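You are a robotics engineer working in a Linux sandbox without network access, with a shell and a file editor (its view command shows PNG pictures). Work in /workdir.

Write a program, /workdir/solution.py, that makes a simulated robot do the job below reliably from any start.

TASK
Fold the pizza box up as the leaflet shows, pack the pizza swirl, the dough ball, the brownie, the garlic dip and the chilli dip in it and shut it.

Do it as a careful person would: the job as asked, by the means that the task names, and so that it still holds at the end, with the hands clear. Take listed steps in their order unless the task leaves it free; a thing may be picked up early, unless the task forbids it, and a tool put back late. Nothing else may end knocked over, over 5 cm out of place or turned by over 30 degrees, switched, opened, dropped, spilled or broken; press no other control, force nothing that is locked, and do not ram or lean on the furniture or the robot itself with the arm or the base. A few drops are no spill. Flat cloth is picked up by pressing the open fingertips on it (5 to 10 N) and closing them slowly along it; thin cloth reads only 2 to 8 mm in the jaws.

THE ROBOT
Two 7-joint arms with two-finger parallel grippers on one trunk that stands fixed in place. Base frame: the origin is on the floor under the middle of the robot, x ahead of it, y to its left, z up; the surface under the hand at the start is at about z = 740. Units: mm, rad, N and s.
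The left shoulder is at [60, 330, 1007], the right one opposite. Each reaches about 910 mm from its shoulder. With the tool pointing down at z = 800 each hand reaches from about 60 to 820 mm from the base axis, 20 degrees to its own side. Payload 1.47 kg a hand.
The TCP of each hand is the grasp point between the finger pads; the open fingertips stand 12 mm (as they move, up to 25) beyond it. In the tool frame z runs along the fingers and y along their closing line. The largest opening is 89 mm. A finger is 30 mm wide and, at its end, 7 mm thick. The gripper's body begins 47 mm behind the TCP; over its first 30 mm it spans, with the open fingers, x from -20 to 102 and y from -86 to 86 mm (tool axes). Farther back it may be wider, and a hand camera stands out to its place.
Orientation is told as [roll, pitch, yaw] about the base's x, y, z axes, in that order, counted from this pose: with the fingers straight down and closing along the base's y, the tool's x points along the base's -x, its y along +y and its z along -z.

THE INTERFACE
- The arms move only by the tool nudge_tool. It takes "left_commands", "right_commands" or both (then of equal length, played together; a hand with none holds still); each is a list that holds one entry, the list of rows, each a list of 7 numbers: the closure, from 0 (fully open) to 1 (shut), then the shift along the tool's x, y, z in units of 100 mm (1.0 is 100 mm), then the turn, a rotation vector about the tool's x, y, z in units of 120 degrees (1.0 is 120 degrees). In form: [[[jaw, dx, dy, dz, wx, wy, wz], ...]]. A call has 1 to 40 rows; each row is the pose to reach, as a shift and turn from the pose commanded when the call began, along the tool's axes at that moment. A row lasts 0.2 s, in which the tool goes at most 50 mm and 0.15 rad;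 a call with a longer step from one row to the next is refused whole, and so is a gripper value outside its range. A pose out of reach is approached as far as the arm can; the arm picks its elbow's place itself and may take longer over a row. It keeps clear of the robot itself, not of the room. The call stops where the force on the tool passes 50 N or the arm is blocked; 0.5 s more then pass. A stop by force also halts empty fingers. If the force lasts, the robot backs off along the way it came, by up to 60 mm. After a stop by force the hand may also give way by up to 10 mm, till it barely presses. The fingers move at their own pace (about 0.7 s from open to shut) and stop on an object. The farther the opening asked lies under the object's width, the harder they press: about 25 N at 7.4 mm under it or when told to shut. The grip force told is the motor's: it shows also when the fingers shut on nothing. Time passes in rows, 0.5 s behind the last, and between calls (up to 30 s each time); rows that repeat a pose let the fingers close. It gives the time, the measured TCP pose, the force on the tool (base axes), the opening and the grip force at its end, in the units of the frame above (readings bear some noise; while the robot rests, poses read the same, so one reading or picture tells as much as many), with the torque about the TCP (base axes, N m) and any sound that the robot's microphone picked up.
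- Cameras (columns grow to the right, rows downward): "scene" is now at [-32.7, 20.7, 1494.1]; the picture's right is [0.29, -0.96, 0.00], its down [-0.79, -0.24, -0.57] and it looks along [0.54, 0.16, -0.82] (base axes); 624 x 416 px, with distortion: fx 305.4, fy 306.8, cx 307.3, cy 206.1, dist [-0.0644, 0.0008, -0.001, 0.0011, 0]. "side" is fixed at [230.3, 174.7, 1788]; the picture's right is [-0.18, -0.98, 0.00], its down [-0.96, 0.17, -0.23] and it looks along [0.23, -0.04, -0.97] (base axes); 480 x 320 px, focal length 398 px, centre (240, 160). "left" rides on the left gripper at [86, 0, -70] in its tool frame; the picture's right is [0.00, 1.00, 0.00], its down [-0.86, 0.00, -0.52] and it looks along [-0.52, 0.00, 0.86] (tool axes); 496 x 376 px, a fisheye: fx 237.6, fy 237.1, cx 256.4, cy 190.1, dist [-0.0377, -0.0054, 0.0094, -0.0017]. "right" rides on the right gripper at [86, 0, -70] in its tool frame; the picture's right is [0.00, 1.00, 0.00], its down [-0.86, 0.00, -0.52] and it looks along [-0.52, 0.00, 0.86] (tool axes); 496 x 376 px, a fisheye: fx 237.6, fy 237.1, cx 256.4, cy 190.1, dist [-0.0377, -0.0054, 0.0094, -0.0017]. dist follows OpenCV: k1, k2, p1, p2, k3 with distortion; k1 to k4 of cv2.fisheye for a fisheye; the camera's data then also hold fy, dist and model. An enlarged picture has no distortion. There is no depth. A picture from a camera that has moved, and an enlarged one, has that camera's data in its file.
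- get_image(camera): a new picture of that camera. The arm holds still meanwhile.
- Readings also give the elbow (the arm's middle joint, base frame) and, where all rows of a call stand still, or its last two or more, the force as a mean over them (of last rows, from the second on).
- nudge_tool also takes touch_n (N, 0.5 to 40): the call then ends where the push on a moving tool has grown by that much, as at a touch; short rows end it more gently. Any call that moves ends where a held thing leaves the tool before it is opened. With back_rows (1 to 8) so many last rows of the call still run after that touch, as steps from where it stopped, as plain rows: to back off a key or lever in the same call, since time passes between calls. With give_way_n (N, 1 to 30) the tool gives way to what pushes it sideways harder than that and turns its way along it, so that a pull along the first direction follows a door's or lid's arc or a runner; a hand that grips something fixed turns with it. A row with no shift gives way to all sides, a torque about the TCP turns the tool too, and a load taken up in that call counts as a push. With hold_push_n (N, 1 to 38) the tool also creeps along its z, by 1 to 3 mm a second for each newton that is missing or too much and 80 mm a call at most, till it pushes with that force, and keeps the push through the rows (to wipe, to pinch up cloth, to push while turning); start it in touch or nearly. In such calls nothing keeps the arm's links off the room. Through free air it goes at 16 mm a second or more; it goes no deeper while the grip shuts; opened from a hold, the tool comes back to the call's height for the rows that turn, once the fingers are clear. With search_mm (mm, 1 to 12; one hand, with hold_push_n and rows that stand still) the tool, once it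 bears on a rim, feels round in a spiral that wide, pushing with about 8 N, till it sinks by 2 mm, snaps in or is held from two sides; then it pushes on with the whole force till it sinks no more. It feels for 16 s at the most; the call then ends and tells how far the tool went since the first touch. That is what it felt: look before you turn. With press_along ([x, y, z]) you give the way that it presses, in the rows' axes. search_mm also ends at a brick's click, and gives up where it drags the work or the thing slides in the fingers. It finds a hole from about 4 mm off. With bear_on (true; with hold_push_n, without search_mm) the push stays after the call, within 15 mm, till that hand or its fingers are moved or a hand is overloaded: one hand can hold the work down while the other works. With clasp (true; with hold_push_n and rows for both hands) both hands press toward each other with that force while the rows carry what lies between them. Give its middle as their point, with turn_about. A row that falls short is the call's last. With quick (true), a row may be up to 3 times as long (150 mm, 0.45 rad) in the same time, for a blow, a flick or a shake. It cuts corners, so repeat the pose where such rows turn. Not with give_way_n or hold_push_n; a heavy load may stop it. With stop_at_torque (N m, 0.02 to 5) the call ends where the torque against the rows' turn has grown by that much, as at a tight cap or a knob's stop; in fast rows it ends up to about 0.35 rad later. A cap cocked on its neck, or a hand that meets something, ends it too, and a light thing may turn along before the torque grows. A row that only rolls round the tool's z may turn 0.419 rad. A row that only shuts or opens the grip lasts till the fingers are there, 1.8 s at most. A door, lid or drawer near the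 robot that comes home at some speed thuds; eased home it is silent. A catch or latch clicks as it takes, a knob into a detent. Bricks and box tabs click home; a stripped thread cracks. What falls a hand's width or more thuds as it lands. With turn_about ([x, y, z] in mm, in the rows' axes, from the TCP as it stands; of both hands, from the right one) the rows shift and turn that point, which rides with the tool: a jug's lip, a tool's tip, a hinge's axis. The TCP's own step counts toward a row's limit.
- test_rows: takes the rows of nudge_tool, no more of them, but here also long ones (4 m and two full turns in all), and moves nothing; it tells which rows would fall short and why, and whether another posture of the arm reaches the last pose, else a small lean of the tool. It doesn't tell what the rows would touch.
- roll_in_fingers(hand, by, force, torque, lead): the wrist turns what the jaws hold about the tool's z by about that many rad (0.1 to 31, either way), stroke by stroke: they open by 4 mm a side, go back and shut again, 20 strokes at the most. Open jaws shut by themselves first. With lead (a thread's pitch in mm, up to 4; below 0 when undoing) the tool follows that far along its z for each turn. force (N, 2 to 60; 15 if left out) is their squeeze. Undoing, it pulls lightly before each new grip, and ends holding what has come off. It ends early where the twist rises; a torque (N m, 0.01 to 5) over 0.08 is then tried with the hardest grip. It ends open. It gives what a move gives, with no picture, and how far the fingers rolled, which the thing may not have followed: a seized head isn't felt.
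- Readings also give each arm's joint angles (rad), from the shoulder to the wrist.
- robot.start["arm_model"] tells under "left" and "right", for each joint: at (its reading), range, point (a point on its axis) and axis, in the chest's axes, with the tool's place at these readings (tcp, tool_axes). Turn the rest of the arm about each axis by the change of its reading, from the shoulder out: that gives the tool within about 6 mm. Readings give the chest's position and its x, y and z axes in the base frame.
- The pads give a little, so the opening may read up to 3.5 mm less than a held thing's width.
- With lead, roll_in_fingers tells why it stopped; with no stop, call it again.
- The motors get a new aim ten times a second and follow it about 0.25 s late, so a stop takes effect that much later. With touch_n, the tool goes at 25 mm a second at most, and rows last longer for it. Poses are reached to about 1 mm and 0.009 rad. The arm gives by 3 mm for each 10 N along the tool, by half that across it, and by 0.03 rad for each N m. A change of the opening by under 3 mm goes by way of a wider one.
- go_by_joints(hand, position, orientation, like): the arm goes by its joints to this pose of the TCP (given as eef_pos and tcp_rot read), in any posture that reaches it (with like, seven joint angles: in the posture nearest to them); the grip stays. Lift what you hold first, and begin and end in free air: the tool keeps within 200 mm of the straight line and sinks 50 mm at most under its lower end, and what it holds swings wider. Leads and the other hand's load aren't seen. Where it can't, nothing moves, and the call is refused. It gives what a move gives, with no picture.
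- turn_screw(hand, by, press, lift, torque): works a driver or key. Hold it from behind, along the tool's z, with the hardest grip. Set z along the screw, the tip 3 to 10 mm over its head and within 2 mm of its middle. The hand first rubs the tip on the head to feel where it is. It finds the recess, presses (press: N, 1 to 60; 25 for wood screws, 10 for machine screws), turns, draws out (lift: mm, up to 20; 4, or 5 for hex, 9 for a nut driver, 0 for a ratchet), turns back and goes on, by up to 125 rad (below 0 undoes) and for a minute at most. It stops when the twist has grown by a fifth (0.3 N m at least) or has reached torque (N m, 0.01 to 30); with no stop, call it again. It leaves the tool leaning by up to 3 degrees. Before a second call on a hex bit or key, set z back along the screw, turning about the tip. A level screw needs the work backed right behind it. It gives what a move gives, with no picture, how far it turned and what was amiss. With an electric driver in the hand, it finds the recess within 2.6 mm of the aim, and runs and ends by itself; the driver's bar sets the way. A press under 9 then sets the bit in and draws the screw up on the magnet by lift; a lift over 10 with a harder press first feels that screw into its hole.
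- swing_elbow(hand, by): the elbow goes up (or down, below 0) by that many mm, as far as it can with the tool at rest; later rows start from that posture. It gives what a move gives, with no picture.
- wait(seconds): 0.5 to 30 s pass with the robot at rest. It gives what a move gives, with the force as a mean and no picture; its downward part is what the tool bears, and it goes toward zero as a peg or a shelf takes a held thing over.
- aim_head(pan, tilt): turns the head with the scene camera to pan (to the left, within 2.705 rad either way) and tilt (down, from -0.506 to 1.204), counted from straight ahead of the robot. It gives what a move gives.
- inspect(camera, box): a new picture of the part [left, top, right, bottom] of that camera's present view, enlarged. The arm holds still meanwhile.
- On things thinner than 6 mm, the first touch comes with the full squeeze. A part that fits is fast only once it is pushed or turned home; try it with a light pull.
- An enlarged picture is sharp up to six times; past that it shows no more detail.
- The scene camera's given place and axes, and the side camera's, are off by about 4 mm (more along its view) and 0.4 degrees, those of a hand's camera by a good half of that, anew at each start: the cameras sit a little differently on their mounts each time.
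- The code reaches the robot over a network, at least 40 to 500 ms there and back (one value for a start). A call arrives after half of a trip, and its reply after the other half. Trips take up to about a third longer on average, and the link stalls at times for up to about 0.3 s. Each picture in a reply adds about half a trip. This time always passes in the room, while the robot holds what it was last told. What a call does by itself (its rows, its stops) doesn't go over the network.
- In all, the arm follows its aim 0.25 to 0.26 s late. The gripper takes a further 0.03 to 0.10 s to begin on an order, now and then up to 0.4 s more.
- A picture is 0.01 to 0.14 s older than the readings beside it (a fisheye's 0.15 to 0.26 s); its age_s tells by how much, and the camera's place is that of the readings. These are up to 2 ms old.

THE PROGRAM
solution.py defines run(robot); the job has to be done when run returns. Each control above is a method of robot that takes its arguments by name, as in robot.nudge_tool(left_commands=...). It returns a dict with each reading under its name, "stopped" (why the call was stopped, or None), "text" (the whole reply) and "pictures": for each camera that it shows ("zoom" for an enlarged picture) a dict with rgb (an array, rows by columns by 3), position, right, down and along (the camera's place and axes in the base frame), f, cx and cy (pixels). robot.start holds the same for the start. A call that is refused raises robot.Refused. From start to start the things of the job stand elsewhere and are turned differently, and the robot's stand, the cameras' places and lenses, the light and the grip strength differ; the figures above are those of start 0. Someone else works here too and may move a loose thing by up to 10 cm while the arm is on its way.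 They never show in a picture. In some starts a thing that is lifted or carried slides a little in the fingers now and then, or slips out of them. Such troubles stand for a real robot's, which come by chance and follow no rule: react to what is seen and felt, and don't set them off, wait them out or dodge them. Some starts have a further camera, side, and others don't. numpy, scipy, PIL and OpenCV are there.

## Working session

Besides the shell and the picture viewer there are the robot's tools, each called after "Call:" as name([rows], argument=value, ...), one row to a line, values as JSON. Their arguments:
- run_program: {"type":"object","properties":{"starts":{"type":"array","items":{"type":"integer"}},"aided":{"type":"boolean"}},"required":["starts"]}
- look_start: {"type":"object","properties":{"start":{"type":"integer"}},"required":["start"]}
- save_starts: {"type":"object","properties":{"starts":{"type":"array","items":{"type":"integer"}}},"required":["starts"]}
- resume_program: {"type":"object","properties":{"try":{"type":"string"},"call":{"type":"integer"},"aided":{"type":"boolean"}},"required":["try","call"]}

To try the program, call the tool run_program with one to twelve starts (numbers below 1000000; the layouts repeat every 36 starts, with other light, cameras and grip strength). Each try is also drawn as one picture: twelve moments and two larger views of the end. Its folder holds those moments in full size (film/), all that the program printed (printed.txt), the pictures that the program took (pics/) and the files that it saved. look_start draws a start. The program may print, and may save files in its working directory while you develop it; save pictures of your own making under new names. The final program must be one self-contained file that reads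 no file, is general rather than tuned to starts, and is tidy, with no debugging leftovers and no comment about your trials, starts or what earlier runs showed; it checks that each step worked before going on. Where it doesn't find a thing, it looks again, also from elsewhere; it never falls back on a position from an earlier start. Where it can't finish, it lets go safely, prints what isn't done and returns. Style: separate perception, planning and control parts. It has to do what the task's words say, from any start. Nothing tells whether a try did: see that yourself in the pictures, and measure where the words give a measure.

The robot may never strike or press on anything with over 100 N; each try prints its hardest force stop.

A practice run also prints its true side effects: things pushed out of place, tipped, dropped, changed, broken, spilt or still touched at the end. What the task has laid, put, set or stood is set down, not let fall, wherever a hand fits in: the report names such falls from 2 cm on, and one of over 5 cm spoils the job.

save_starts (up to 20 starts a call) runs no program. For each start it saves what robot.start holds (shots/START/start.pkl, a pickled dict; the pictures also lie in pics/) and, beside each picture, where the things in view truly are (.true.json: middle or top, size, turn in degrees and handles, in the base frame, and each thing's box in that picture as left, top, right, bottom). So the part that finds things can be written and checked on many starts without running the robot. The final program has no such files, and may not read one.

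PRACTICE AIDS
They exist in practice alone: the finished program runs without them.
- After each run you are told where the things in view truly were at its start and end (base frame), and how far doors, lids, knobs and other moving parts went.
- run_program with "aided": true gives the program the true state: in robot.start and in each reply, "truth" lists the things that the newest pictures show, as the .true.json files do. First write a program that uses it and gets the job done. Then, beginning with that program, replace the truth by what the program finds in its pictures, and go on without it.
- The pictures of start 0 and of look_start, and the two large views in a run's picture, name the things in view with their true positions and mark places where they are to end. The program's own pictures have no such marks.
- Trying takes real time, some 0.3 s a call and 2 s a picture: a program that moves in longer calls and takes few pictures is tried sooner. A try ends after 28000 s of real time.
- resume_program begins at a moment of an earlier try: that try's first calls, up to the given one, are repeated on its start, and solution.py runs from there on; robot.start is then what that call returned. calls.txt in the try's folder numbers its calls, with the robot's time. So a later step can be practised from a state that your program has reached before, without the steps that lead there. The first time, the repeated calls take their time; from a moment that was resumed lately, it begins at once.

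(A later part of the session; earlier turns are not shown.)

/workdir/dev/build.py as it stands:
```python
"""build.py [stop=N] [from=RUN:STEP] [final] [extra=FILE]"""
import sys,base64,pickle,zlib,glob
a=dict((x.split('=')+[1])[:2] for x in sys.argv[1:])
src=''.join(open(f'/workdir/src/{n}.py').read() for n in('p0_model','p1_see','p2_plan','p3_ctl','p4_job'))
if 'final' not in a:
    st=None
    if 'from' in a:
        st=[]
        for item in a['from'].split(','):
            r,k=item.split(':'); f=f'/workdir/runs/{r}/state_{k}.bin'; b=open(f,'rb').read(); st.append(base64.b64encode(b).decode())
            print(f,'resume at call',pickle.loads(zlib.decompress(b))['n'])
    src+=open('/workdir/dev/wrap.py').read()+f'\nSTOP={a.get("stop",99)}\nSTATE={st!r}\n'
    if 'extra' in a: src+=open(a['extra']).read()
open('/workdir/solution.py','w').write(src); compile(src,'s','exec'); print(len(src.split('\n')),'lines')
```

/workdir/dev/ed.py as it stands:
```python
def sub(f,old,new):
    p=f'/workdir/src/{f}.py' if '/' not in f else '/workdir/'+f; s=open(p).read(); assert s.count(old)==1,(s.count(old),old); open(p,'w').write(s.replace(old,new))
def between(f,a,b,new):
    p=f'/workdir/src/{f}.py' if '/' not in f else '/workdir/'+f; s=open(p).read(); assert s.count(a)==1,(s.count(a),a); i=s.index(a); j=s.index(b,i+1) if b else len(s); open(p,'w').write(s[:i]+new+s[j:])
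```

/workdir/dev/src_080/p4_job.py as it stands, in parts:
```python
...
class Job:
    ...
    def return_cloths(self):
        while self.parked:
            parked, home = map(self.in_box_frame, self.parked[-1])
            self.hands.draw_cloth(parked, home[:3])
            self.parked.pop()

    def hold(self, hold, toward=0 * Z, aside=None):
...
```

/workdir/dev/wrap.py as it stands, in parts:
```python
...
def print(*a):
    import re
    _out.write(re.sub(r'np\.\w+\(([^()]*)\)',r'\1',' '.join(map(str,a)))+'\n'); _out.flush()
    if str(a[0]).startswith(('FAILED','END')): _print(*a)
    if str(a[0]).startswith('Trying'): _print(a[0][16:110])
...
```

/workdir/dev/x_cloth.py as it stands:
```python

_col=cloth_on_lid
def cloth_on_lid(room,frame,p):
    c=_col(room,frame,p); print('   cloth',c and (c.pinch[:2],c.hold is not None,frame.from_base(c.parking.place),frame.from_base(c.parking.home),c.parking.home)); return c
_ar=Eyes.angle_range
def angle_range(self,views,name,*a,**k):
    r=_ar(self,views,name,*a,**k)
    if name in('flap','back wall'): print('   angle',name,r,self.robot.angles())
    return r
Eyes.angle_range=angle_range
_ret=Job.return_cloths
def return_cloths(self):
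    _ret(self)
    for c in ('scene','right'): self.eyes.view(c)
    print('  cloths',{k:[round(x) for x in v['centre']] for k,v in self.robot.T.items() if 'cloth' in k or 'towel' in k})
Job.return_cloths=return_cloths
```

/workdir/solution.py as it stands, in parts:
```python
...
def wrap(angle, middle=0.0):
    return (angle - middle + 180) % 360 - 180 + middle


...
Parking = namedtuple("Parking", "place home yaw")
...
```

```bash
cd /workdir && sed -n 330,423p src/p2_plan.py
```

```text
                    [line((-25, 235, 0), (25, 235, 0))], [ON_FRONT_WALL[:3] - 15 * X])


def packing_needs():
    over_near_slot = pose((-52, 32, 0), -180, (-15, 0))
    return needs_of(TRAY, TRAY_BY_LEFT, {"left": FLAP_TUCKING + [BEFORE_FRONT_WALL, over_near_slot],
                                         "right": LID_LOWERING + [under_lid(20), under_lid(90)]},
                    [line((-40, 150, 0), (40, 150, 0))], [(-100, 96, 0), (-100, -96, 0)])


def leeway(room, arms, needs, origins, yaw, misses):
    """For boxes at these origins, the least room in mm that any of the needs has to spare.

    Each of the `misses`, poses that a hand has failed to reach, asks for more to spare in reach.
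    """
    def at(points):
        return origins[:, None] + points @ turn(Z, yaw).T

    from_edge = room.inland(at(needs.off_edge))
    spare = [np.minimum(gap, 3 * gap + 14) for gap in (room.clearance(at(needs.clear)), room.inland(at(needs.borne)))]
    spare.append(np.maximum(from_edge - 22, -10 - from_edge))
    lever = np.linalg.norm((at(needs.hold.spot[:3]) - arms[needs.hold.hand].shoulder)[..., :2], axis=-1)
    spare.append(0.3 * (FIRM_REACH - lever))
    for hand, wrists in needs.wrists.items():
        wrists = at(wrists)
        own, other = (np.linalg.norm((wrists - arms[h].shoulder)[..., :2], axis=-1) for h in (hand, OTHER[hand]))
        reach = np.min([REACH - own, own - NEAREST, other - 185, wrists[..., 0] - 155], 0)
        spare += [(reach - 50 * misses) / (1 + misses), room.wall - 72 - wrists[..., 1]]
    return np.concatenate(spare, axis=1).min(1, initial=3 * (16 - abs(yaw)))


def choose_place(room, arms, needs, now, misses):
    """The place that serves the longest run of steps with these needs, with the most to spare."""
    origins = table_grid(np.arange(300, 660, 5.0), np.arange(-20, 340, 5.0), 0).reshape(-1, 3)
    yaws = np.arange(-12, 13, 4)
    score = -0.1 * yaws[:, None] ** 2 - 0.03 * np.linalg.norm(origins - now.origin, axis=1)
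    score += 0.3 * np.minimum(room.inland(origins) - 160, 0)
    serves = np.ones(score.shape, bool)
    for need in needs:
        spare = np.array([leeway(room, arms, need, origins, yaw, misses) for yaw in yaws])
        serves &= spare > min(1, spare.max() - 4)
        if not serves.any():
            break
        score += serves * (200 + np.minimum(spare, 15))
    i, j = np.unravel_index(np.argmax(score), score.shape)
    return Frame(*origins[j, :2], yaws[i])


CLOTH_SLACK = 100.0
CLOTH_HEIGHT = 26.0
HANGING_HEIGHT = 330.0

Parking = namedtuple("Parking", "place home yaw")
Cloth = namedtuple("Cloth", "pinch hold parking")


def cloth_on_lid(room, frame, parkings):
    """How to get the largest cloth on the lid off it, or None. One that was parked must not even touch the card.

    Where it lies on the flap alone, it is pinched beside the card and drawn off. Where it lies over the flap's crease,
    it is pinched there and lifted off, while the other hand keeps the lid down at `hold`.
    """
    def parking_of(points):
        return next((p for p in parkings if abs(frame.from_base(p.home)[0] - points[:, 0].mean()) < 65), None)

    overlaps = room.overlaps(frame, 3) + [o for o in room.overlaps(frame, -9) if parking_of(o)]
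    overlap = max((o for o in overlaps if len(o) > 5 and o[:, 1].min() < -300), key=len, default=None)
    if overlap is None:
        return None
    spots = np.mgrid[-190:191:4, -420:-340:3, 0:1].reshape(3, -1).T
    swept = spots[:, None] + line((-45, 0, 0), (45, 0, 0))
    cost = 1000 * (flat_depth(Frame(), swept + 20 * Y).max(1) > 0) - 50 * (room.clearance(frame.to_base(swept)) < 0).mean(1)
    spot, hold = spots[np.argmin(cost + np.linalg.norm(spots - overlap.mean(0), axis=1))], None
    middle, reach = frame.from_base(room.middle_of_heap(frame.to_base(overlap.mean(0)))), overlap[:, 1].max()
    parking = parking_of(overlap) or Parking(frame.to_base(spot - (reach - spot[1] + CLOTH_SLACK) * Y),
                                             frame.to_base(vec(spot[0], middle[1], 0)), frame.yaw)
    if np.sum((overlap[:, 1] > PANELS["flap"].hinge[1]) & (abs(overlap[:, 0]) < 75)) > 5:
        x = np.clip(overlap[overlap[:, 1] > reach - 25, 0].mean(), -45, 45)
        spot, hold = vec(x, reach - 35, 0), pose((x, reach + 22, CARD), -180, (0, 42))
    return Cloth(pinch_at(spot), hold, parking)


def pinch_at(point, yaw=0):
    return pose(point, yaw - 270, opening=78)


def slide_path(grip, frame, goal, overshoot=0.0):
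    """The poses of a hand that stays on its spot of the box while the box goes to the goal, and `overshoot` mm on."""
    path, gap = [], frame.gap(goal)
    for share in np.linspace(0, 1 + overshoot / gap, int(gap / 20) + 2)[1:]:
        swing = share * wrap(goal.yaw - frame.yaw)
        stage = Frame(frame.x + share * (goal.x - frame.x), frame.y + share * (goal.y - frame.y), frame.yaw + swing)
        path.append(pose(frame.from_base(stage.to_base(grip[:3])), grip[3] + swing, turn(Z, swing)[:2, :2] @ grip[4:6], grip[6]))
    return path
```

```bash
cd /workdir && cat src/p4_job.py
```

```text
# =============================================================================================
# The job
# =============================================================================================

Step = namedtuple("Step", "words needs action")

ATTEMPTS = 5


class Job:
    """The steps in the leaflet's order, each checked before the next begins."""

    def __init__(self, robot):
        self.robot = robot
        self.arms = {hand: ArmModel(robot.start, hand) for hand in HANDS}
        self.eyes = Eyes(robot, self.arms)
        self.hands = Hands(robot, self.arms, self.eyes)
        self.attempt, self.holding, self.lifted, self.locked = 0, None, set(), False
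        self.parkings, self.sightings, self.packed = [], {}, []

    def steps(self):
        def folding(crease, *needs):
            return Step(f"fold up the {crease.name}", crease_needs(crease, *needs), partial(self.fold, crease))

        return [
            Step("find the blank", None, self.survey),
            Step("get the cloth off the blank", None, self.park_cloths),
            folding(FAR_SIDE, PANELS, 60, 150),
            folding(NEAR_SIDE, PANELS, 50),
            *(Step(f"fold in the {name}", ear_needs(name), partial(self.fold_ear, name)) for name in EARS),
            Step("fold up the front wall", front_needs(), self.raise_front),
            Step("lock the front wall over the ears", None, self.lock_front),
            Step("get the lid's edge off the table", crease_needs(FLAP, TRAY, 42), self.lift_flap),
            Step("fold up the back wall", crease_needs(back_wall(25), TRAY, 42), self.fold_back),
            folding(FAR_WING, TRAY, 58),
            folding(FLAP, TRAY, 42),
            folding(NEAR_WING, TRAY, 45),
            *(Step(f"pack the {name}", packing_needs(), partial(self.pack, name)) for name in FOODS),
            Step("shut the lid", packing_needs(), self.shut),
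            Step("put the cloth back", None, self.return_cloths)]

    def perform(self, step, later):
        """Does a step. After a setback it backs out, looks, and begins the step again."""
        self.hands.misses = 0
        for self.attempt in range(ATTEMPTS):
            try:
                if self.attempt:
                    self.back_out()
                    if self.eyes.room:
                        self.look()
                if step.needs:
                    self.make_room([s.needs for s in (step, *later) if s.needs])
                self.hands.mind_elbows()
                return step.action()
            except Trouble as trouble:
                if self.attempt == ATTEMPTS - 1:
                    raise
                print(f"Trying again to {step.words}: {trouble}")

    def back_out(self):
        """Sets down what is carried and takes both hands off the work."""
        hands = self.hands
        for hand in HANDS:
            hands.take_aim(hand, loaded=True)
        if hands.carrying:
            hands.set_down()
        hands.mind_elbows(leeway=40)
        for hand in hands.free():
            hands.back_out(hand)
        self.release()

    # ---- Looking ----

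    def in_box_frame(self, p):
        """A pose that is given in base axes."""
        frame = self.eyes.frame
        return pose(frame.from_base(p[:3] + TABLE_Z * Z), p[3] - frame.yaw, vec(*p[4:6], 0) @ frame.axes, p[6])

    def survey(self):
        """Finds the blank, if need be with the head turned, and maps the table."""
        eyes = self.eyes
        views = eyes.find_blank()
        for pan in (0.3, -0.3, 0.9):
            if views is None:
                self.robot.aim_head(pan=pan, tilt=0.95)
                views = eyes.find_blank()
        if views is None:
            raise Trouble("no flat pizza box is in sight")
        self.map_table(*views)

    def map_table(self, *earlier_views):
        """Views the blank with each hand from several sides, to calibrate the cameras and to see what lies around it."""
        eyes, views = self.eyes, list(earlier_views)
        x, y = np.clip(eyes.frame.x - 30, 380, 520), np.clip(eyes.frame.y, 50, 220)
        for yaw in (-90, -180, -270):
            self.hands.mind_elbows()
            self.hands.move(rest=1, **{hand: [self.in_box_frame(pose((x, y + dy, 210), yaw, opening=FULL_OPENING))]
                                       for hand, dy in (("left", 190), ("right", -230))})
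            views += [eyes.view(camera) for camera in (HANDS + ("scene",))]
        if not eyes.calibrate(views + eyes.box_views(())):
            raise Trouble("the pictures of the blank do not agree")

    def look(self):
        """Measures where the box is; if that fails, looks again with the hands raised."""
        hands = self.hands
        views = self.eyes.locate(hands.free(), held=bool(hands.pressing))
        if views is None:
            hands.move(rest=1, **{hand: [changed(hands.aimed(hand), height=190)] for hand in hands.free()})
            views = self.eyes.locate()
        if views is None:
            raise Trouble("the box is not where it can be seen")
        return views

    def hover(self, **spots):
        """Brings hands over the free box, and makes sure that it is still there."""
        self.hands.travel(**{hand: changed(spot, height=max(spot[2], 90)) for hand, spot in spots.items()})
        self.hands.mind_elbows()
        before = self.eyes.frame
        self.look()
        if self.eyes.frame.gap(before) > 25:
            raise Trouble("the box has moved")

    def check_angle(self, name, least, lowest=0):
        seen = self.eyes.angle_range(self.look(), name, lowest)
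        if seen[0] < least:
            raise Trouble(f"the {name} does not stay up")

    # ---- Placing and holding the box ----

    def make_room(self, needs):
        """Slides the box if its place does not suit the first of these needs."""
        eyes, hands = self.eyes, self.hands

        def spare(frame):
            return leeway(eyes.room, self.arms, needs[0], frame.origin[None], frame.yaw, hands.misses)[0]

        if spare(eyes.frame) > -7:
            return
        goal = choose_place(eyes.room, self.arms, needs, eyes.frame, hands.misses)
        if spare(eyes.frame) > spare(goal) - 6:
            return
        self.release()
        for tolerance in (14, 18, 30):
            if self.locked:
                hands.travel(right=CLEAR_OF_LID)
                self.hover(left=changed(PULL_GRIP, opening=36))
                hands.pull(goal)
            else:
                self.hover(**DRAG_SPOTS)
                hands.drag(goal)
            eyes.frame = goal
            self.look()
            if eyes.frame.gap(goal) < tolerance and (tolerance > 20 or spare(eyes.frame) > min(0, spare(goal)) - 5):
                return
        raise Trouble("the box does not slide")

    def park_cloths(self):
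        """Takes off the lid what cloth lies on it."""
        eyes = self.eyes
        for count in range(5):
            if count or self.attempt:
                self.look()
                self.map_table()
            cloth = cloth_on_lid(eyes.room, eyes.frame, self.parkings)
            if cloth is None:
                return
            (self.draw_off if cloth.hold is None else self.lift_off)(cloth)
            self.parkings = [p for p in self.parkings if p is not cloth.parking] + [cloth.parking]
            self.release()
        raise Trouble("a cloth still lies on the lid")

    def draw_off(self, cloth):
        self.hold(BLANK_BY_LEFT)
        self.hands.draw_cloth(cloth.pinch, self.eyes.frame.from_base(cloth.parking.place))

    def lift_off(self, cloth):
        hands = self.hands
        hands.travel(right=CLEAR_OF_LID)
        self.hover(left=changed(cloth.hold, shift=30 * Y))
        place, home = map(self.eyes.frame.from_base, cloth.parking[:2])
        with hands.pinching(cloth.pinch, place, home):
            hands.move(left=[changed(cloth.hold, shift=(0, 20, 30))])
            hands.hold_down("left", cloth.hold, 16 * Z)
            self.eyes.mark({"flap": 20})
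            hands.pluck_cloth()
            hands.move(step=20, right=[changed(hands.aimed("right"), place, height=HANGING_HEIGHT)])

    def return_cloths(self):
        frame = self.eyes.frame
        while self.parkings:
            place, home, yaw = self.parkings[-1]
            self.hands.draw_cloth(pinch_at(frame.from_base(place), yaw - frame.yaw), frame.from_base(home))
            self.parkings.pop()

    def hold(self, hold, toward=0 * Z, aside=None):
        """Has a hand press the card down, and lean on it `toward` the other hand so that it will not slide."""
        hands = self.hands
        if self.holding is not hold:
            self.release()
            hands.travel(**{OTHER[hold.hand]: hold.aside if aside is None else aside})
            way = lid_arc(range(55, 4, -10)) if hold is LID_BY_LEFT else [changed(hold.spot, shift=25 * Z)]
            self.hover(**{hold.hand: way[0]})
            self.holding, self.eyes.lid_down = hold, hold is LID_BY_LEFT
            hands.move(step=10 if hold is LID_BY_LEFT else 30, **{hold.hand: way})
        hands.hold_down(hold.hand, hold.spot, hold.force * Z - 6 * toward)

    def release(self):
        hands, pressing = self.hands, list(self.hands.pressing)
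        if self.eyes.lid_down:
            hands.travel(right=CLEAR_OF_LID)
        hands.let_go(*pressing)
        if self.eyes.lid_down:
            hands.move(step=6, left=lid_arc(range(8, 57, 8)))
        elif pressing:
            hands.move(**{hand: [changed(hands.aimed(hand), height=95)] for hand in pressing})
        self.holding, self.eyes.lid_down = None, False

    # ---- Folding ----

    def lift(self, crease, angles=(8, 20, 34, 48)):
        """Holds the card and gets a panel's edge off the table, pressing harder after each slip."""
        eyes = self.eyes
        self.hold(crease.hold, crease.out)
        if crease.name in self.lifted:
            self.look()
            self.hands.travel(**{crease.hand: crease.beside(12, 25)})
            return
        self.hands.travel(**{crease.hand: crease.beside(8, 90, 6)})
        self.look()
        overhangs = eyes.room.inland(eyes.frame.to_base(crease.hinge + crease.length * crease.out)) < 0
        eyes.mark({crease.name: 20})
        reached = self.hands.lift_edge(crease, angles, 13 + min(self.attempt, 3), overhangs)
        if reached is None or reached >= angles[-2]:
            self.lifted.add(crease.name)
        if reached != angles[-1]:
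            raise Trouble(f"the {crease.name}'s edge is not on the pad")

    def check_lifted(self, crease, name, least):
        """Looks whether a fold has taken; if not, the panel counts as flat again."""
        self.lifted.discard(crease.name)
        self.check_angle(name, least)

    def fold(self, crease):
        self.lift(crease)
        self.hands.bend_over(crease, crease.over + min(3 * self.attempt, 6))
        self.eyes.mark({crease.name: 0.66 * crease.over - 10})
        self.check_lifted(crease, crease.name, crease.least)

    def fold_ear(self, name):
        hands, hand = self.hands, OTHER[EARS[name].hand]
        down, inward, out = ear_path(name)
        self.hold(EARS[name])
        hands.travel(85, **{hand: down[0]})
        hands.move(step=25, **{hand: down[1:]})
        hands.move(step=8, rest=2, **{hand: inward})
        hands.wait(5)
        hands.move(step=15, **{hand: out})
        self.eyes.mark({name: 88})
        self.check_angle(name, -12, lowest=-50)

    def raise_front(self):
        hands = self.hands
        self.lift(INNER_WALL, (8, 20, 34, 46, 57))
        under, up, away = front_raise_path()
        hands.move(step=8, left=under)
        self.eyes.mark({"front wall": 42, "wall top": 10, "inner wall": 14})
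        hands.move(step=8, rest=2, left=up)
        hands.move(step=12, left=away)
        self.check_lifted(INNER_WALL, "front wall", 20)

    def lock_front(self):
        """The left hand rolls the inner wall over and keeps it there; the right presses the tabs into their slots."""
        hands = self.hands
        catch, roll = front_roll_path()
        self.hold(TRAY_BY_RIGHT, 0.5 * Y)
        hands.travel(75, left=catch[0])
        hands.move(step=8, rest=1, left=catch[1:])
        hands.move(step=4, left=roll)
        for _ in range(4):
            hands.move(step=3, rest=6, left=FRONT_SQUEEZING)
            if hands.opening("left") < 12:
                break
        else:
            raise Trouble("the inner wall does not go down")
        hands.move(step=4, left=[ROUND_FRONT_WALL])
        self.release()
        hands.mind_elbows()
        hands.travel(right=changed(ON_FRONT_WALL, shift=12 * Z))
        hands.hold_down("right", ON_FRONT_WALL, 34 * Z)
        for drop in (6, 11, 16):
            if hands.clicks < 2:
                hands.move(step=2, rest=3, left=[changed(ROUND_FRONT_WALL, shift=-drop * Z)])
                hands.press("right", 34 * Z)
        hands.let_go("right")
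        hands.move(right=[changed(ON_FRONT_WALL, height=75), changed(ON_FRONT_WALL, (-20, -60, 130))])
        hands.move(step=15, left=[changed(ROUND_FRONT_WALL, opening=40), changed(ROUND_FRONT_WALL, height=90, opening=40)])
        hands.move(left=[pose((0, 190, 130), -180, opening=60)])
        if hands.clicks < 2:
            raise Trouble("the tabs did not click into their slots")
        self.eyes.mark({"front wall": 90, "wall top": 86, "inner wall": 94, "far side": 89, "near side": 89,
                        "far front ear": 90, "near front ear": 90}, firm=True)
        self.check_angle("front wall", 76)
        self.locked = True

    def lift_flap(self):
        """Bends the flap up a little, unless it is bent already, so that a pad gets under the lid."""
        if "flap" in self.eyes.angles:
            self.hands.travel(right=CLEAR_OF_LID)
            if self.eyes.angle_range(self.look(), "flap")[0] >= 10:
                self.lifted.add("flap")
                return
        self.lift(FLAP)

    def fold_back(self):
        """Raises the back wall by the lid, and lays it back as far as it will go."""
        hands, eyes, crease = self.hands, self.eyes, back_wall(min(25 + 25 * self.attempt, 75))
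        self.hold(crease.hold, aside=CLEAR_OF_LID)
        hands.travel(right=FLAP.beside(12, 90))
        self.look()
        hands.move(step=25, right=[FLAP.beside(12, 25)])
        hands.move(step=8, right=[FLAP.beside(9, 5), FLAP.beside(-5, 5), FLAP.beside(-10, 12), crease.behind(12)])
        eyes.mark({"back wall": 22, "lid": 7})
        hands.move(step=16, rest=10, right=crease.sweep(16, crease.over))
        hands.move(step=20, right=crease.sweep(crease.over, 22) + [changed(crease.behind(22), shift=-45 * Y)])
        self.check_angle("back wall", 10)

    # ---- Packing ----

    def notice(self, views, around, radius):
        """Notes the foods that these pictures show near a base-frame point, and gives their names."""
        found = {name: find_food(views, self.eyes.tints, name, around, radius) for name in FOODS if name not in self.packed}
        self.sightings.update({name: sighting for name, sighting in found.items() if sighting})
        return [name for name in found if found[name]]

    def grasp_for(self, name):
        frame = self.eyes.frame
        obstacles = [(s.point, FOODS[n].length / 2) for n, s in self.sightings.items() if n != name]
        obstacles += [(point, 5) for point in frame.to_base(TRAY_WALLS)]
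        return choose_grasp(name, self.sightings[name], frame, self.arms["left"].shoulder, obstacles, self.eyes.room.wall)

    def over_food(self, name, grasp, height):
        return self.in_box_frame(gripping((*self.sightings[name].point[:2], height), grasp.yaw, grasp.tilt, grasp.width + 20))

    def search_food(self, name):
        """Looks for a food from above, from one place after the other."""
        eyes = self.eyes
        for x, y in ((430, eyes.room.wall - 200), (600, eyes.room.wall - 200), (eyes.frame.x - 50, eyes.frame.y)):
            self.hands.travel(left=self.in_box_frame(pose((x, y, 190), -180, opening=FULL_OPENING)))
            self.hands.wait(0.5)
            if name in self.notice([eyes.view("left"), eyes.view("scene")], vec(x + 60, y + 60), 280):
                return
        raise Trouble(f"the {name} is not to be seen")

    def spot_food(self, name):
        """Brings the left hand over a food, till a picture from there shows it where it was expected."""
        for _ in range(4):
            if name not in self.sightings:
                self.search_food(name)
            self.hands.travel(left=self.over_food(name, self.grasp_for(name), 100))
            self.hands.wait(0.5)
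            view, expected = self.eyes.view("left"), self.sightings.pop(name).point
            self.notice([view], expected, 130)
            sighting = find_food([view], self.eyes.tints, name, expected, 30)
            if sighting:
                self.sightings[name] = sighting
                return view
        raise Trouble(f"the {name} is not where it was seen")

    def pick(self, name, view):
        """Feels for the ground beside a food and grips it just above that."""
        hands, grasp = self.hands, self.grasp_for(name)
        hands.travel(left=self.over_food(name, grasp, 48))
        hands.move(step=4, touch=2.5, left=[self.over_food(name, grasp, -2)])
        ground = hands.measured("left")[2] - 15 * sin(abs(grasp.tilt))
        sighting = find_food([view], self.eyes.tints, name, self.sightings[name].point, 10, ground)
        if ground > BOARD + 9 or sighting is None:
            raise Trouble(f"the fingers came down on the {name}")
        self.sightings[name] = sighting
        grip = self.over_food(name, grasp, hands.measured("left")[2] + 5)
        hands.move(left=[grip])
        if not hands.grip(grip, FOODS[name].length):
            raise Trouble(f"the {name} is not between the fingers")
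        return grasp

    def lies_well(self, name):
        return fits_in_box(name, *self.eyes.frame.from_base(self.sightings[name].point)[:2], self.contents())

    def contents(self):
        return {name: self.eyes.frame.from_base(self.sightings[name].point)[:2] for name in self.packed}

    def pack(self, name):
        hands, eyes = self.hands, self.eyes
        self.release()
        view = self.spot_food(name)
        if not self.lies_well(name):
            grasp = self.pick(name, view)
            grip, contents = hands.aimed("left"), self.contents()
            hands.move(step=10, left=[changed(grip, shift=15 * Z)])
            hands.move(step=25, left=[changed(grip, height=CARRY_HEIGHT)])
            slot = gripping((*choose_slot(name, contents), CARRY_HEIGHT), -180, grasp.tilt, grip[6])
            hands.move(step=25, left=[slot])
            before = eyes.frame
            self.look()
            self.sightings.update({n: self.sightings[n]._replace(point=eyes.frame.to_base(before.from_base(self.sightings[n].point)))
                                   for n in self.packed})
            hands.move(step=25, left=[slot])
            hands.move(step=12, left=[changed(slot, height=42)])
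            hands.set_down()
            hands.travel(left=pose((-50, 0, 130), -180, opening=FULL_OPENING))
            self.look()
            del self.sightings[name]
            sighting = find_food([eyes.view("left")], eyes.tints, name, eyes.frame.origin, 95, CARD)
            if sighting is None:
                raise Trouble(f"the {name} does not show in the box")
            self.sightings[name] = sighting
            if not self.lies_well(name):
                raise Trouble(f"the {name} lies in the lid's way")
        self.packed.append(name)

    # ---- Shutting ----

    def shut(self):
        """The right hand brings the lid over; the left steadies the box, tucks the flap in and presses the lid home."""
        hands, eyes = self.hands, self.eyes
        hands.travel(250 if "lid" in self.lifted else 90, left=pose((0, 135, 90), -180, (0, 45)))
        views = self.look()
        start = 66 if "lid" in self.lifted else max(eyes.angle_range(views, "back wall", highest=80)[0] - 4, 8)
        hands.move(step=15, left=[BEFORE_FRONT_WALL, changed(BEFORE_FRONT_WALL, (0, 102.5, 38))])
        hands.travel(170, right=changed(under_lid(start), shift=-45 * Y + 10 * Z))
        self.lifted.add("lid")
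        eyes.mark({"back wall": 50, "lid": 50})
        hands.move(step=15, right=[under_lid(a) for a in np.linspace(start, 90, 10)])
        hands.move(step=10, rest=1, right=LID_LOWERING)
        hands.move(step=15, left=[BEFORE_FRONT_WALL, pose((0, 150, 125), -180, (0, 50), 30)])
        hands.move(step=15, left=[changed(on_flap(25, 62, 23, 50), shift=(0, 12, 12))])
        hands.move(step=4, left=FLAP_TUCKING + LID_PRESSING[:2])
        hands.move(step=4, left=LID_PRESSING[2:])
        hands.move(step=3, touch=6, left=[on_lid_end(48, 52, 12)])
        height = hands.measured("left", pad=1)[2]
        hands.move(step=15, right=OFF_LID)
        hands.move(step=10, left=[on_lid_end(80, 52, 12), on_lid_end(110, 52, 12)])
        hands.move(left=[pose((0, 190, 150), -180, opening=FULL_OPENING)])
        if height > SHUT_HEIGHT + 4:
            raise Trouble("the lid does not go down")
        hands.wait(3)
        eyes.mark({"back wall": 88, "lid": 93, "flap": 87, "far wing": 95, "near wing": 95})
        views = self.look()
        if eyes.angle_range(views, "lid", highest=100)[0] < 84:
            raise Trouble("the lid does not stay down")


def run(robot):
    job = Job(robot)
    steps = job.steps()
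    for i, step in enumerate(steps):
        try:
            job.perform(step, steps[i + 1:])
        except (Trouble, robot.Refused) as trouble:
            print(f"Could not {step.words}: {trouble}")
            print("Not done: " + "; ".join(s.words for s in steps[i:]))
            with suppress(Trouble, robot.Refused):
                job.back_out()
            return
    print("The box is folded, packed and shut.")
```

```bash
cd /workdir && cat src/p3_ctl.py
```

```text
# =============================================================================================
# Control
# =============================================================================================

class Hands:
    """Moves the arms through poses given in the box frame, and does the moves that go by feel."""

    def __init__(self, robot, arms, eyes):
        self.robot, self.arms, self.eyes = robot, arms, eyes
        self.reading = robot.start
        self.aim = {hand: (*tool_pose(self.reading, hand), self.opening(hand)) for hand in HANDS}
        self.pressing, self.carrying, self.clicks, self.misses = {}, False, 0, 0

    # ---- Readings ----

    def opening(self, hand):
        return float(np.clip(self.reading[f"{hand}_width"], 0, FULL_OPENING))

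    def force(self, hand, mean=False):
        force = (mean and self.reading.get(f"{hand}_mean force")) or self.reading[f"{hand}_contact_force"]
        return vec(*force) @ self.eyes.frame.axes

    def free(self):
        return [hand for hand in HANDS if hand not in self.pressing]

    def give(self, hand):
        axes = self.eyes.frame.axes
        return axes.T @ self.arms[hand].give(self.reading[f"{hand}_joint angles"]) @ axes

    def as_pose(self, hand, tool, pad):
        joints, arm, frame = self.reading[f"{hand}_joint angles"], self.arms[hand], self.eyes.frame
        axes, points, _ = arm.chain(joints)
        away = points[5] - arm.shoulder
        twist = -joints[6] * np.sign(axes[6] @ tool[1][:, 2])
        return tool_to_pose(frame, *tool, pad, np.degrees(np.arctan2(away[1], away[0]) + twist) - 180 - frame.yaw)

    def aimed(self, hand, pad=0.0):
        return self.as_pose(hand, self.aim[hand], pad)

    def measured(self, hand, pad=0.0):
        return self.as_pose(hand, (*tool_pose(self.reading, hand), self.opening(hand)), pad)

    # ---- Plain moves ----

    def rows(self, paths, step):
        """Cuts the hands' paths, played together, into rows of (tcp, rotation, opening)."""
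        frame = self.eyes.frame
        last = {hand: self.aimed(hand, path[0][7]) for hand, path in paths.items()}
        rows = []
        for i in range(max(map(len, paths.values()))):
            goal = {hand: path[min(i, len(path) - 1)] for hand, path in paths.items()}
            changes = [goal[hand] - last[hand] for hand in paths]
            count = int(np.ceil(max(max(np.linalg.norm(d[:3]) / step, abs(d[6]) / max(step, 8),
                                        (abs(d[3]) + np.hypot(*d[4:6])) / 7.5, 0.1) for d in changes)))
            rows += [{hand: pose_to_tool(frame, last[hand] + (goal[hand] - last[hand]) * k / count) for hand in paths}
                     for k in range(1, count + 1)]
            last = goal
        return rows

    def send(self, rows, **options):
        commands = {}
        for hand in rows[0]:
            tcp, rot, _ = self.aim[hand]
            commands[f"{hand}_commands"] = [[
                [float(np.clip(1 - opening / FULL_OPENING, 0, 1)), *((p - tcp) @ rot / 100).tolist(),
                 *(Rotation.from_matrix(rot.T @ r).as_rotvec() / np.radians(120)).tolist()]
                for p, r, opening in (row[hand] for row in rows)]]
        self.reading = self.eyes.reading = self.robot.nudge_tool(**commands, **options)
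        self.clicks += sum(text.count("click") for text in self.reading["text"].split("\n") if text.startswith("heard"))
        self.aim.update(rows[-1])
        stopped = self.reading["stopped"]
        if stopped and ("left the tool" in stopped or "as much as was asked" in stopped):
            for hand in self.pressing.keys() - rows[0].keys():
                load = self.pressing[hand]
                self.take_aim(hand, loaded=True)
                self.press(hand, 0.6 * load)
                self.press(hand, load)
        return stopped

    def take_aim(self, hand, loaded=False):
        """Sets the hand's aim from its reading, where the robot has changed it or the two have drifted apart."""
        tcp, rot = tool_pose(self.reading, hand)
        if loaded:
            tcp = tcp - self.eyes.frame.axes @ self.give(hand) @ self.force(hand)
        self.aim[hand] = (tcp, rot, self.aim[hand][2])

    def move(self, step=40.0, rest=0, touch=None, **paths):
        """Plays paths (left=[poses], right=[poses]) at `step` mm a row, then `rest` still rows.

        With `touch` (N) the move ends where the hand meets something; the result tells whether it did.
        """
        rows = self.rows(paths, step)
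        rows += rows[-1:] * rest
        while rows:
            count = next((i for i, row in enumerate(rows) if i == 40 or any(
                np.trace(self.aim[h][1].T @ row[h][1]) < -0.7 for h in paths)), len(rows))
            stopped = self.send(rows[:count], **({"touch_n": touch} if touch else {}))
            if stopped:
                row = re.search(r"row (\d+)", stopped)
                count = min(int(row.group(1)), count) if row else count
                self.aim.update(rows[count - 1])
                touched = "as much as was asked" in stopped
                for hand in paths:
                    self.take_aim(hand, loaded=touched)
                if touched:
                    return True
                if "left the tool" not in stopped:
                    raise Trouble(stopped)
                if self.carrying:
                    self.carrying = False
                    raise Trouble("it has slipped out of the fingers")
                if count < len(rows):
                    self.move(step=step, **{h: [self.as_pose(h, rows[count - 1][h], 0)] for h in paths})
            else:
                self.check_arrival(paths)
            rows = rows[count:]
        return False

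    def check_arrival(self, hands):
        for hand in hands:
            tcp, rot = tool_pose(self.reading, hand)
            miss, load = np.linalg.norm(tcp - self.aim[hand][0]), np.linalg.norm(self.force(hand))
            short = re.search(f"{hand} hand out of reach.*", self.reading["text"])
            if short and miss > 4 + load:
                self.misses += "other arm" not in short.group(0)
                self.take_aim(hand)
                raise OutOfReach(short.group(0))
            if load < 1.6 and (miss > 1.5 or Rotation.from_matrix(rot.T @ self.aim[hand][1]).magnitude() > 0.015):
                self.take_aim(hand)

    def wait(self, seconds):
        self.reading = self.eyes.reading = self.robot.wait(seconds=seconds)

    def mind_elbows(self, leeway=70):
        """Swings up the elbow of a free arm that has drifted sideways, and keeps the left one from drifting to a near wall."""
        for hand in self.free():
            if abs(self.elbow_offset(hand)) > leeway:
                self.reading = self.eyes.reading = self.robot.swing_elbow(hand=hand, by=200)
                self.take_aim(hand)
        room, arm, joints = self.eyes.room, self.arms["left"], self.reading["left_joint angles"]
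        if room and room.wall - arm.shoulder[1] < 250 and 0.3 < joints[2] < 1.5 and self.measured("left")[2] > 80:
            tcp, rot, _ = self.aim["left"]
            with suppress(self.robot.Refused):
                self.reading = self.eyes.reading = self.robot.go_by_joints(
                    hand="left", position=tcp.tolist(), like=arm.unrolled(joints).tolist(),
                    orientation=Rotation.from_matrix(rot @ TOOL_DOWN).as_euler("xyz").tolist())
                self.take_aim("left")

    def elbow_offset(self, hand):
        """How far the elbow stands to the left of the upright plane through shoulder and wrist."""
        arm = self.arms[hand]
        points = arm.chain(self.reading[f"{hand}_joint angles"])[1] - arm.shoulder
        return points[3] @ unit(np.cross(Z, points[5]))

    def travel(self, height=90.0, **goals):
        """Goes up to a safe height, across, and down to the goals."""
        paths = {}
        for hand, goal in goals.items():
            start = self.aimed(hand, goal[7])
            paths[hand] = [changed(start, height=max(start[2], height)), changed(goal, height=max(goal[2], height)), goal]
        self.move(**paths)
        if goals.get("left", Z)[2] > 65:
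            self.mind_elbows()

    # ---- Moves by feel ----

    def push(self, hand, path, direction, force, rest, **options):
        """Plays a path while the tool creeps along `direction` so as to keep pushing with `force`."""
        rows = self.rows({hand: path}, 20)
        along = self.eyes.frame.axes @ direction @ self.aim[hand][1]
        stopped = self.send(rows + rows[-1:] * rest, hold_push_n=float(force), press_along=along.tolist(), **options)
        self.take_aim(hand, loaded=not stopped)
        if stopped and "left the tool" not in stopped:
            raise Trouble(stopped)

    def touch_down(self, hand, spot):
        self.move(**{hand: [changed(spot, shift=8 * Z)]})
        self.pressing[hand] = 3 * Z
        if not self.move(step=2, touch=3, **{hand: [changed(spot, shift=-7 * Z)]}):
            raise Trouble("the fingertips found nothing to press on")

    def bear(self, hand, load):
        """Makes the fingertips bear `load`: the aim goes as far past what they touch as the arm yields."""
        missing = load * min(1, MOST_YIELD / np.linalg.norm(self.give(hand) @ load)) - self.force(hand, mean=True)
        if np.linalg.norm(missing) > 2.5:
            self.move(step=5, rest=3, **{hand: [changed(self.aimed(hand), shift=-self.give(hand) @ missing)]})

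    def press(self, hand, load):
        self.pressing[hand] = load
        self.bear(hand, load)

    def hold_down(self, hand, spot, load):
        if hand not in self.pressing:
            self.touch_down(hand, spot)
            self.press(hand, 0.6 * load)
        self.press(hand, load)
        self.press(hand, load)

    def let_go(self, *hands):
        """Takes the push off along the way that the arm has yielded, so that the card stays put."""
        spots = {hand: changed(self.aimed(hand), self.measured(hand)[:3]) for hand in hands if hand in self.pressing}
        self.pressing = {hand: load for hand, load in self.pressing.items() if hand not in hands}
        if spots:
            self.move(step=6, **{hand: [spot, changed(spot, shift=9 * Z)] for hand, spot in spots.items()})

    def back_out(self, hand):
        """Draws a hand out of whatever it was doing: back along its fingers, then up."""
        now = self.measured(hand)
        if now[2] < 95:
            loose = changed(now, opening=max(now[6] + 12, 50) if 2 < now[6] < 70 else now[6])
            back = changed(loose, body_of(loose, -30 * Z))
            with suppress(OutOfReach):
                self.move(step=10, **{hand: [loose, back, changed(back, height=max(back[2], 110))]})

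    def drag(self, goal, force=13):
        """Slides the flat card to `goal` under the fingertips."""
        frame, paths = self.eyes.frame, {}
        self.move(**{hand: [changed(spot, shift=20 * Z)] for hand, spot in DRAG_SPOTS.items()})
        for hand, spot in DRAG_SPOTS.items():
            self.touch_down(hand, spot)
        for hand, spot in DRAG_SPOTS.items():
            path = slide_path(spot, frame, goal, 5 + 0.05 * frame.gap(goal))
            push = self.give(hand) @ (force * Z)
            pull = self.give(hand) @ (0.3 * force * unit(path[-1][:3] - spot[:3]))
            paths[hand] = [changed(spot, shift=-push)] * 2 + [changed(p, shift=pull - push) for p in path]
        self.move(step=8, rest=1, **paths)
        self.let_go(*HANDS)
        self.move(**{hand: [changed(self.aimed(hand), height=100)] for hand in HANDS})

    @contextmanager
    def pinching(self, spot, goal, home):
        """The right hand pinches up a cloth, and in the end lays it down at `goal` or, after a setback, at `home`."""
        self.travel(right=changed(spot, height=60))
        self.move(step=4, touch=7, right=[changed(spot, height=-2)])
        end = home
        try:
            self.move(step=8, rest=3, right=[changed(self.measured("right"), opening=0)])
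            self.move(step=10, right=[changed(spot, height=CLOTH_HEIGHT, opening=0)])
            yield
            if self.opening("right") < 1:
                raise Trouble("the cloth is not between the fingers")
            end = goal
        finally:
            with suppress(Trouble):
                self.move(step=12, right=[changed(spot, end, height=CLOTH_HEIGHT - 6, opening=0)])
            self.move(step=10, right=[changed(self.aimed("right"), opening=60)])
            self.move(step=15, right=[changed(self.aimed("right"), height=110)])

    def draw_cloth(self, spot, goal, force=12):
        """The right hand draws a cloth along the table, pulling with `force` at the most."""
        with self.pinching(spot, goal, spot[:3]):
            gaps = [np.inf, np.inf]
            while np.linalg.norm(way := goal + CLOTH_HEIGHT * Z - self.measured("right")[:3]) > 22:
                gaps.append(np.linalg.norm(way))
                if gaps[-1] > gaps[-3] - 6:
                    raise Trouble("the cloth does not come along")
                self.push("right", [self.aimed("right")], unit(way), force, int(np.clip(gaps[-1] / force, 2, 8)))

    def pluck_cloth(self):
        """The right hand rises with a cloth that clings to the card, as fast as the load on the left hand allows."""
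        while self.aimed("right")[2] < HANGING_HEIGHT and (load := np.linalg.norm(self.force("left"))) < 48:
            self.move(step=8, right=[changed(self.aimed("right"), shift=np.clip(1.2 * (45 - load), 2, 20) * Z)])
        if np.linalg.norm(self.force("right")) > 4:
            raise Trouble("the cloth is caught on the card")

    def pull(self, goal):
        """Slides the box to `goal` by its front wall."""
        self.move(step=15, left=[changed(PULL_GRIP, opening=36)])
        self.move(step=8, rest=2, left=[PULL_GRIP])
        path = slide_path(PULL_GRIP, self.eyes.frame, goal)
        self.move(step=8, rest=1, left=path)
        self.move(step=15, left=[changed(path[-1], opening=36), changed(path[-1], height=100, opening=36)])

    def lift_edge(self, crease, angles, force, overhangs):
        """Lifts a panel off the table by friction: a pad presses on its cut edge and follows its arc.

        Gives the last angle at which the edge was on the pad, or None if no edge was met.
        """
        hand, out, length = crease.hand, crease.out, crease.length
        start = crease.beside(6, -1.5, 15) if overhangs else crease.beside(6, 0.7, 6)
        self.travel(**{hand: changed(start, shift=2 * out + 9 * Z)})
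        self.move(step=3, rest=2, **{hand: [changed(start, shift=-self.give(hand) @ (3 * Z))]})
        for _ in range(0 if overhangs else 2):
            self.bear(hand, 3 * Z)
        creep = unit(np.minimum(-self.give(hand) @ out, vec(np.inf, np.inf, 0)))
        self.push(hand, [self.aimed(hand, start[7])], creep, -creep @ (force * out + 0.45 * force * Z), 11)
        flat = self.measured(hand, start[7])[:3]
        short = (flat - crease.hinge) @ out - length
        if short > 6:
            raise Trouble(f"the pad does not get to the {crease.name}'s edge")
        if short < -8 or self.force(hand) @ out < 0.4 * force:
            return None

        def arc(goal):
            """The pad's place and the panel's angle now, and the way from there to the angle `goal`."""
            point = self.measured(hand, start[7])[:3]
            arm = point - flat + length * out
            now = np.degrees(np.arctan2(arm[2], arm @ out))
            return now, [(s, point + length * (crease.along(now + (goal - now) * s) - crease.along(now)))
                         for s in (0.25, 0.5, 0.75, 1)]

        for before, angle in zip((0, *angles), angles):
            now, way = arc(angle)
            load = force * crease.along(angle) - min(250, 14 * angle) / length * crease.along(angle + 90)
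            self.take_aim(hand)
            spring = self.give(hand) @ (self.force(hand) - load)
            self.push(hand, [changed(start, p + spring * s) for s, p in way], -crease.along((angle + now) / 2), force, 2)
            if self.force(hand) @ crease.along(angle) < 0.3 * force:
                return before
        spring = self.give(hand) @ self.force(hand)
        path = [changed(start, p - (1 - s) * spring) for s, p in arc(angles[-1] - 22)[1]]
        self.move(**{hand: path + [changed(path[-1], shift=15 * out)]})
        return angles[-1]

    def bend_over(self, crease, angle):
        """Gets a pad under a lifted panel, bends it to `angle` and keeps it there."""
        hand, end = crease.hand, crease.behind(angle)
        self.move(step=8, **{hand: [crease.beside(9, 5)]})
        self.move(step=8, rest=2, **{hand: [crease.beside(-4, 5)] + crease.sweep(30, angle)})
        for _ in range(round(crease.seconds / 1.7)):
            miss = (end - self.measured(hand, end[7]))[:3] * (np.linalg.norm(self.force(hand)) < 18)
            miss *= 0.8 * min(1, 6 / max(np.linalg.norm(miss), 0.1))
            self.move(rest=5, **{hand: [changed(self.aimed(hand, end[7]), shift=miss)]})
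        clear = crease.hinge + 35 * crease.out
        self.move(step=15, **{hand: crease.sweep(angle, 70) + [crease.pad_at(clear + 45 * Z), crease.pad_at(clear + 90 * Z, 12)]})

    def grip(self, spot, width):
        """The left hand closes step by step till it holds something gently. Tells whether it does."""
        for squeeze in (5.5, 10, 14.5):
            self.move(step=5, rest=4, left=[changed(spot, opening=width - squeeze)])
            if self.reading["left_finger_force"] > 7:
                self.carrying = True
                break
        return self.carrying

    def set_down(self):
        """Lowers what the left hand carries till it stands, lets go of it and rises."""
        with suppress(Trouble):
            self.move(step=3, touch=2, left=[changed(self.aimed("left"), height=1)])
        self.carrying = False
        down = self.measured("left")
        self.move(step=3, rest=2, left=[changed(down, shift=0.5 * Z, opening=down[6] + 8)])
        self.move(step=15, left=[changed(self.aimed("left"), height=CARRY_HEIGHT)])
```

```bash
cd /workdir && python - <<'E'
exec(open('/workdir/dev/ed.py').read())
sub('p4_job','''        self.parkings, self.sightings, self.packed = [], {}, []
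''','''        self.parkings, self.parked, self.sightings, self.packed = [], [], {}, []
''')
sub('p4_job','''            (self.draw_off if cloth.hold is None else self.lift_off)(cloth)
            self.parkings = [p for p in self.parkings if p is not cloth.parking] + [cloth.parking]
''','''            self.parkings.append(cloth.parking)
            (self.draw_off if cloth.hold is None else self.lift_off)(cloth)
            self.parked = [p for p in self.parked if p is not cloth.parking] + [cloth.parking]
''')
sub('p4_job','''        while self.parkings:
            place, home, yaw = self.parkings[-1]
''','''        while self.parked:
            place, home, yaw = self.parked[-1]
''')
sub('p4_job','''            self.parkings.pop()
''','''            self.parked.pop()
''')
E
grep -n "parkings\|parked" src/*.py dev/wrap.py dev/x_cloth.py; python dev/build.py final; python -m py_compile solution.py && python -c "import solution; print('ok')"; python -m pyflakes solution.py 2>&1 | head; md5sum solution.py; cp -r src dev/src_082
```

```text
src/p2_plan.py:386:def cloth_on_lid(room, frame, parkings):
src/p2_plan.py:387:    """How to get the largest cloth on the lid off it, or None. One that was parked must not even touch the card.
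src/p2_plan.py:393:        return next((p for p in parkings if abs(frame.from_base(p.home)[0] - points[:, 0].mean()) < 65), None)
src/p4_job.py:21:        self.parkings, self.parked, self.sightings, self.packed = [], [], {}, []
src/p4_job.py:166:            cloth = cloth_on_lid(eyes.room, eyes.frame, self.parkings)
src/p4_job.py:169:            self.parkings.append(cloth.parking)
src/p4_job.py:171:            self.parked = [p for p in self.parked if p is not cloth.parking] + [cloth.parking]
src/p4_job.py:193:        while self.parked:
src/p4_job.py:194:            place, home, yaw = self.parked[-1]
src/p4_job.py:196:            self.parked.pop()
dev/wrap.py:68:           hands=plain(h,('robot','arms','eyes','reading')),holding=next((k for k,v in globals().items() if v is job.holding and isinstance(v,Hold)),None),sightings={k:tuple(v) for k,v in job.sightings.items()},parkings=[tuple(p) for p in job.parkings],job=plain(job,('robot','arms','eyes','hands','sightings','holding','parkings')),reading={k:v for k,v in h.reading.items() if k not in('pictures',)})
dev/wrap.py:80:        first=st['step']; job.eyes.__dict__.update(st['eyes']); job.eyes.frame=Frame(*st['frame']); job.hands.__dict__.update(st['hands']); job.__dict__.update(st['job']); job.holding=globals().get(st['holding']); job.parkings=[Parking(*p) for p in st.get('parkings',[])]; job.sightings={k:Sighting(*v) for k,v in st['sightings'].items()}
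1907 lines
ok
python3.13: No module named pyflakes
cdbb1891a543e2cb21b9c85ce73e706e  solution.py
```

```bash
cd /workdir && python - <<'E'
s=open('dev/wrap.py').read()
s=s.replace("parkings=[tuple(p) for p in job.parkings]","parkings=[tuple(p) for p in job.parked]").replace("'holding','parkings'))","'holding','parkings','parked'))").replace("job.parkings=[Parking(*p) for p in st.get('parkings',[])];","job.parkings=[Parking(*p) for p in st.get('parkings',[])]; job.parked=list(job.parkings);")
open('dev/wrap.py','w').write(s)
E
md5sum solution.py; tail -5 solution.py
```

```text
cdbb1891a543e2cb21b9c85ce73e706e  solution.py
            print("Not done: " + "; ".join(s.words for s in steps[i:]))
            with suppress(Trouble, robot.Refused):
                job.back_out()
            return
    print("The box is folded, packed and shut.")
```

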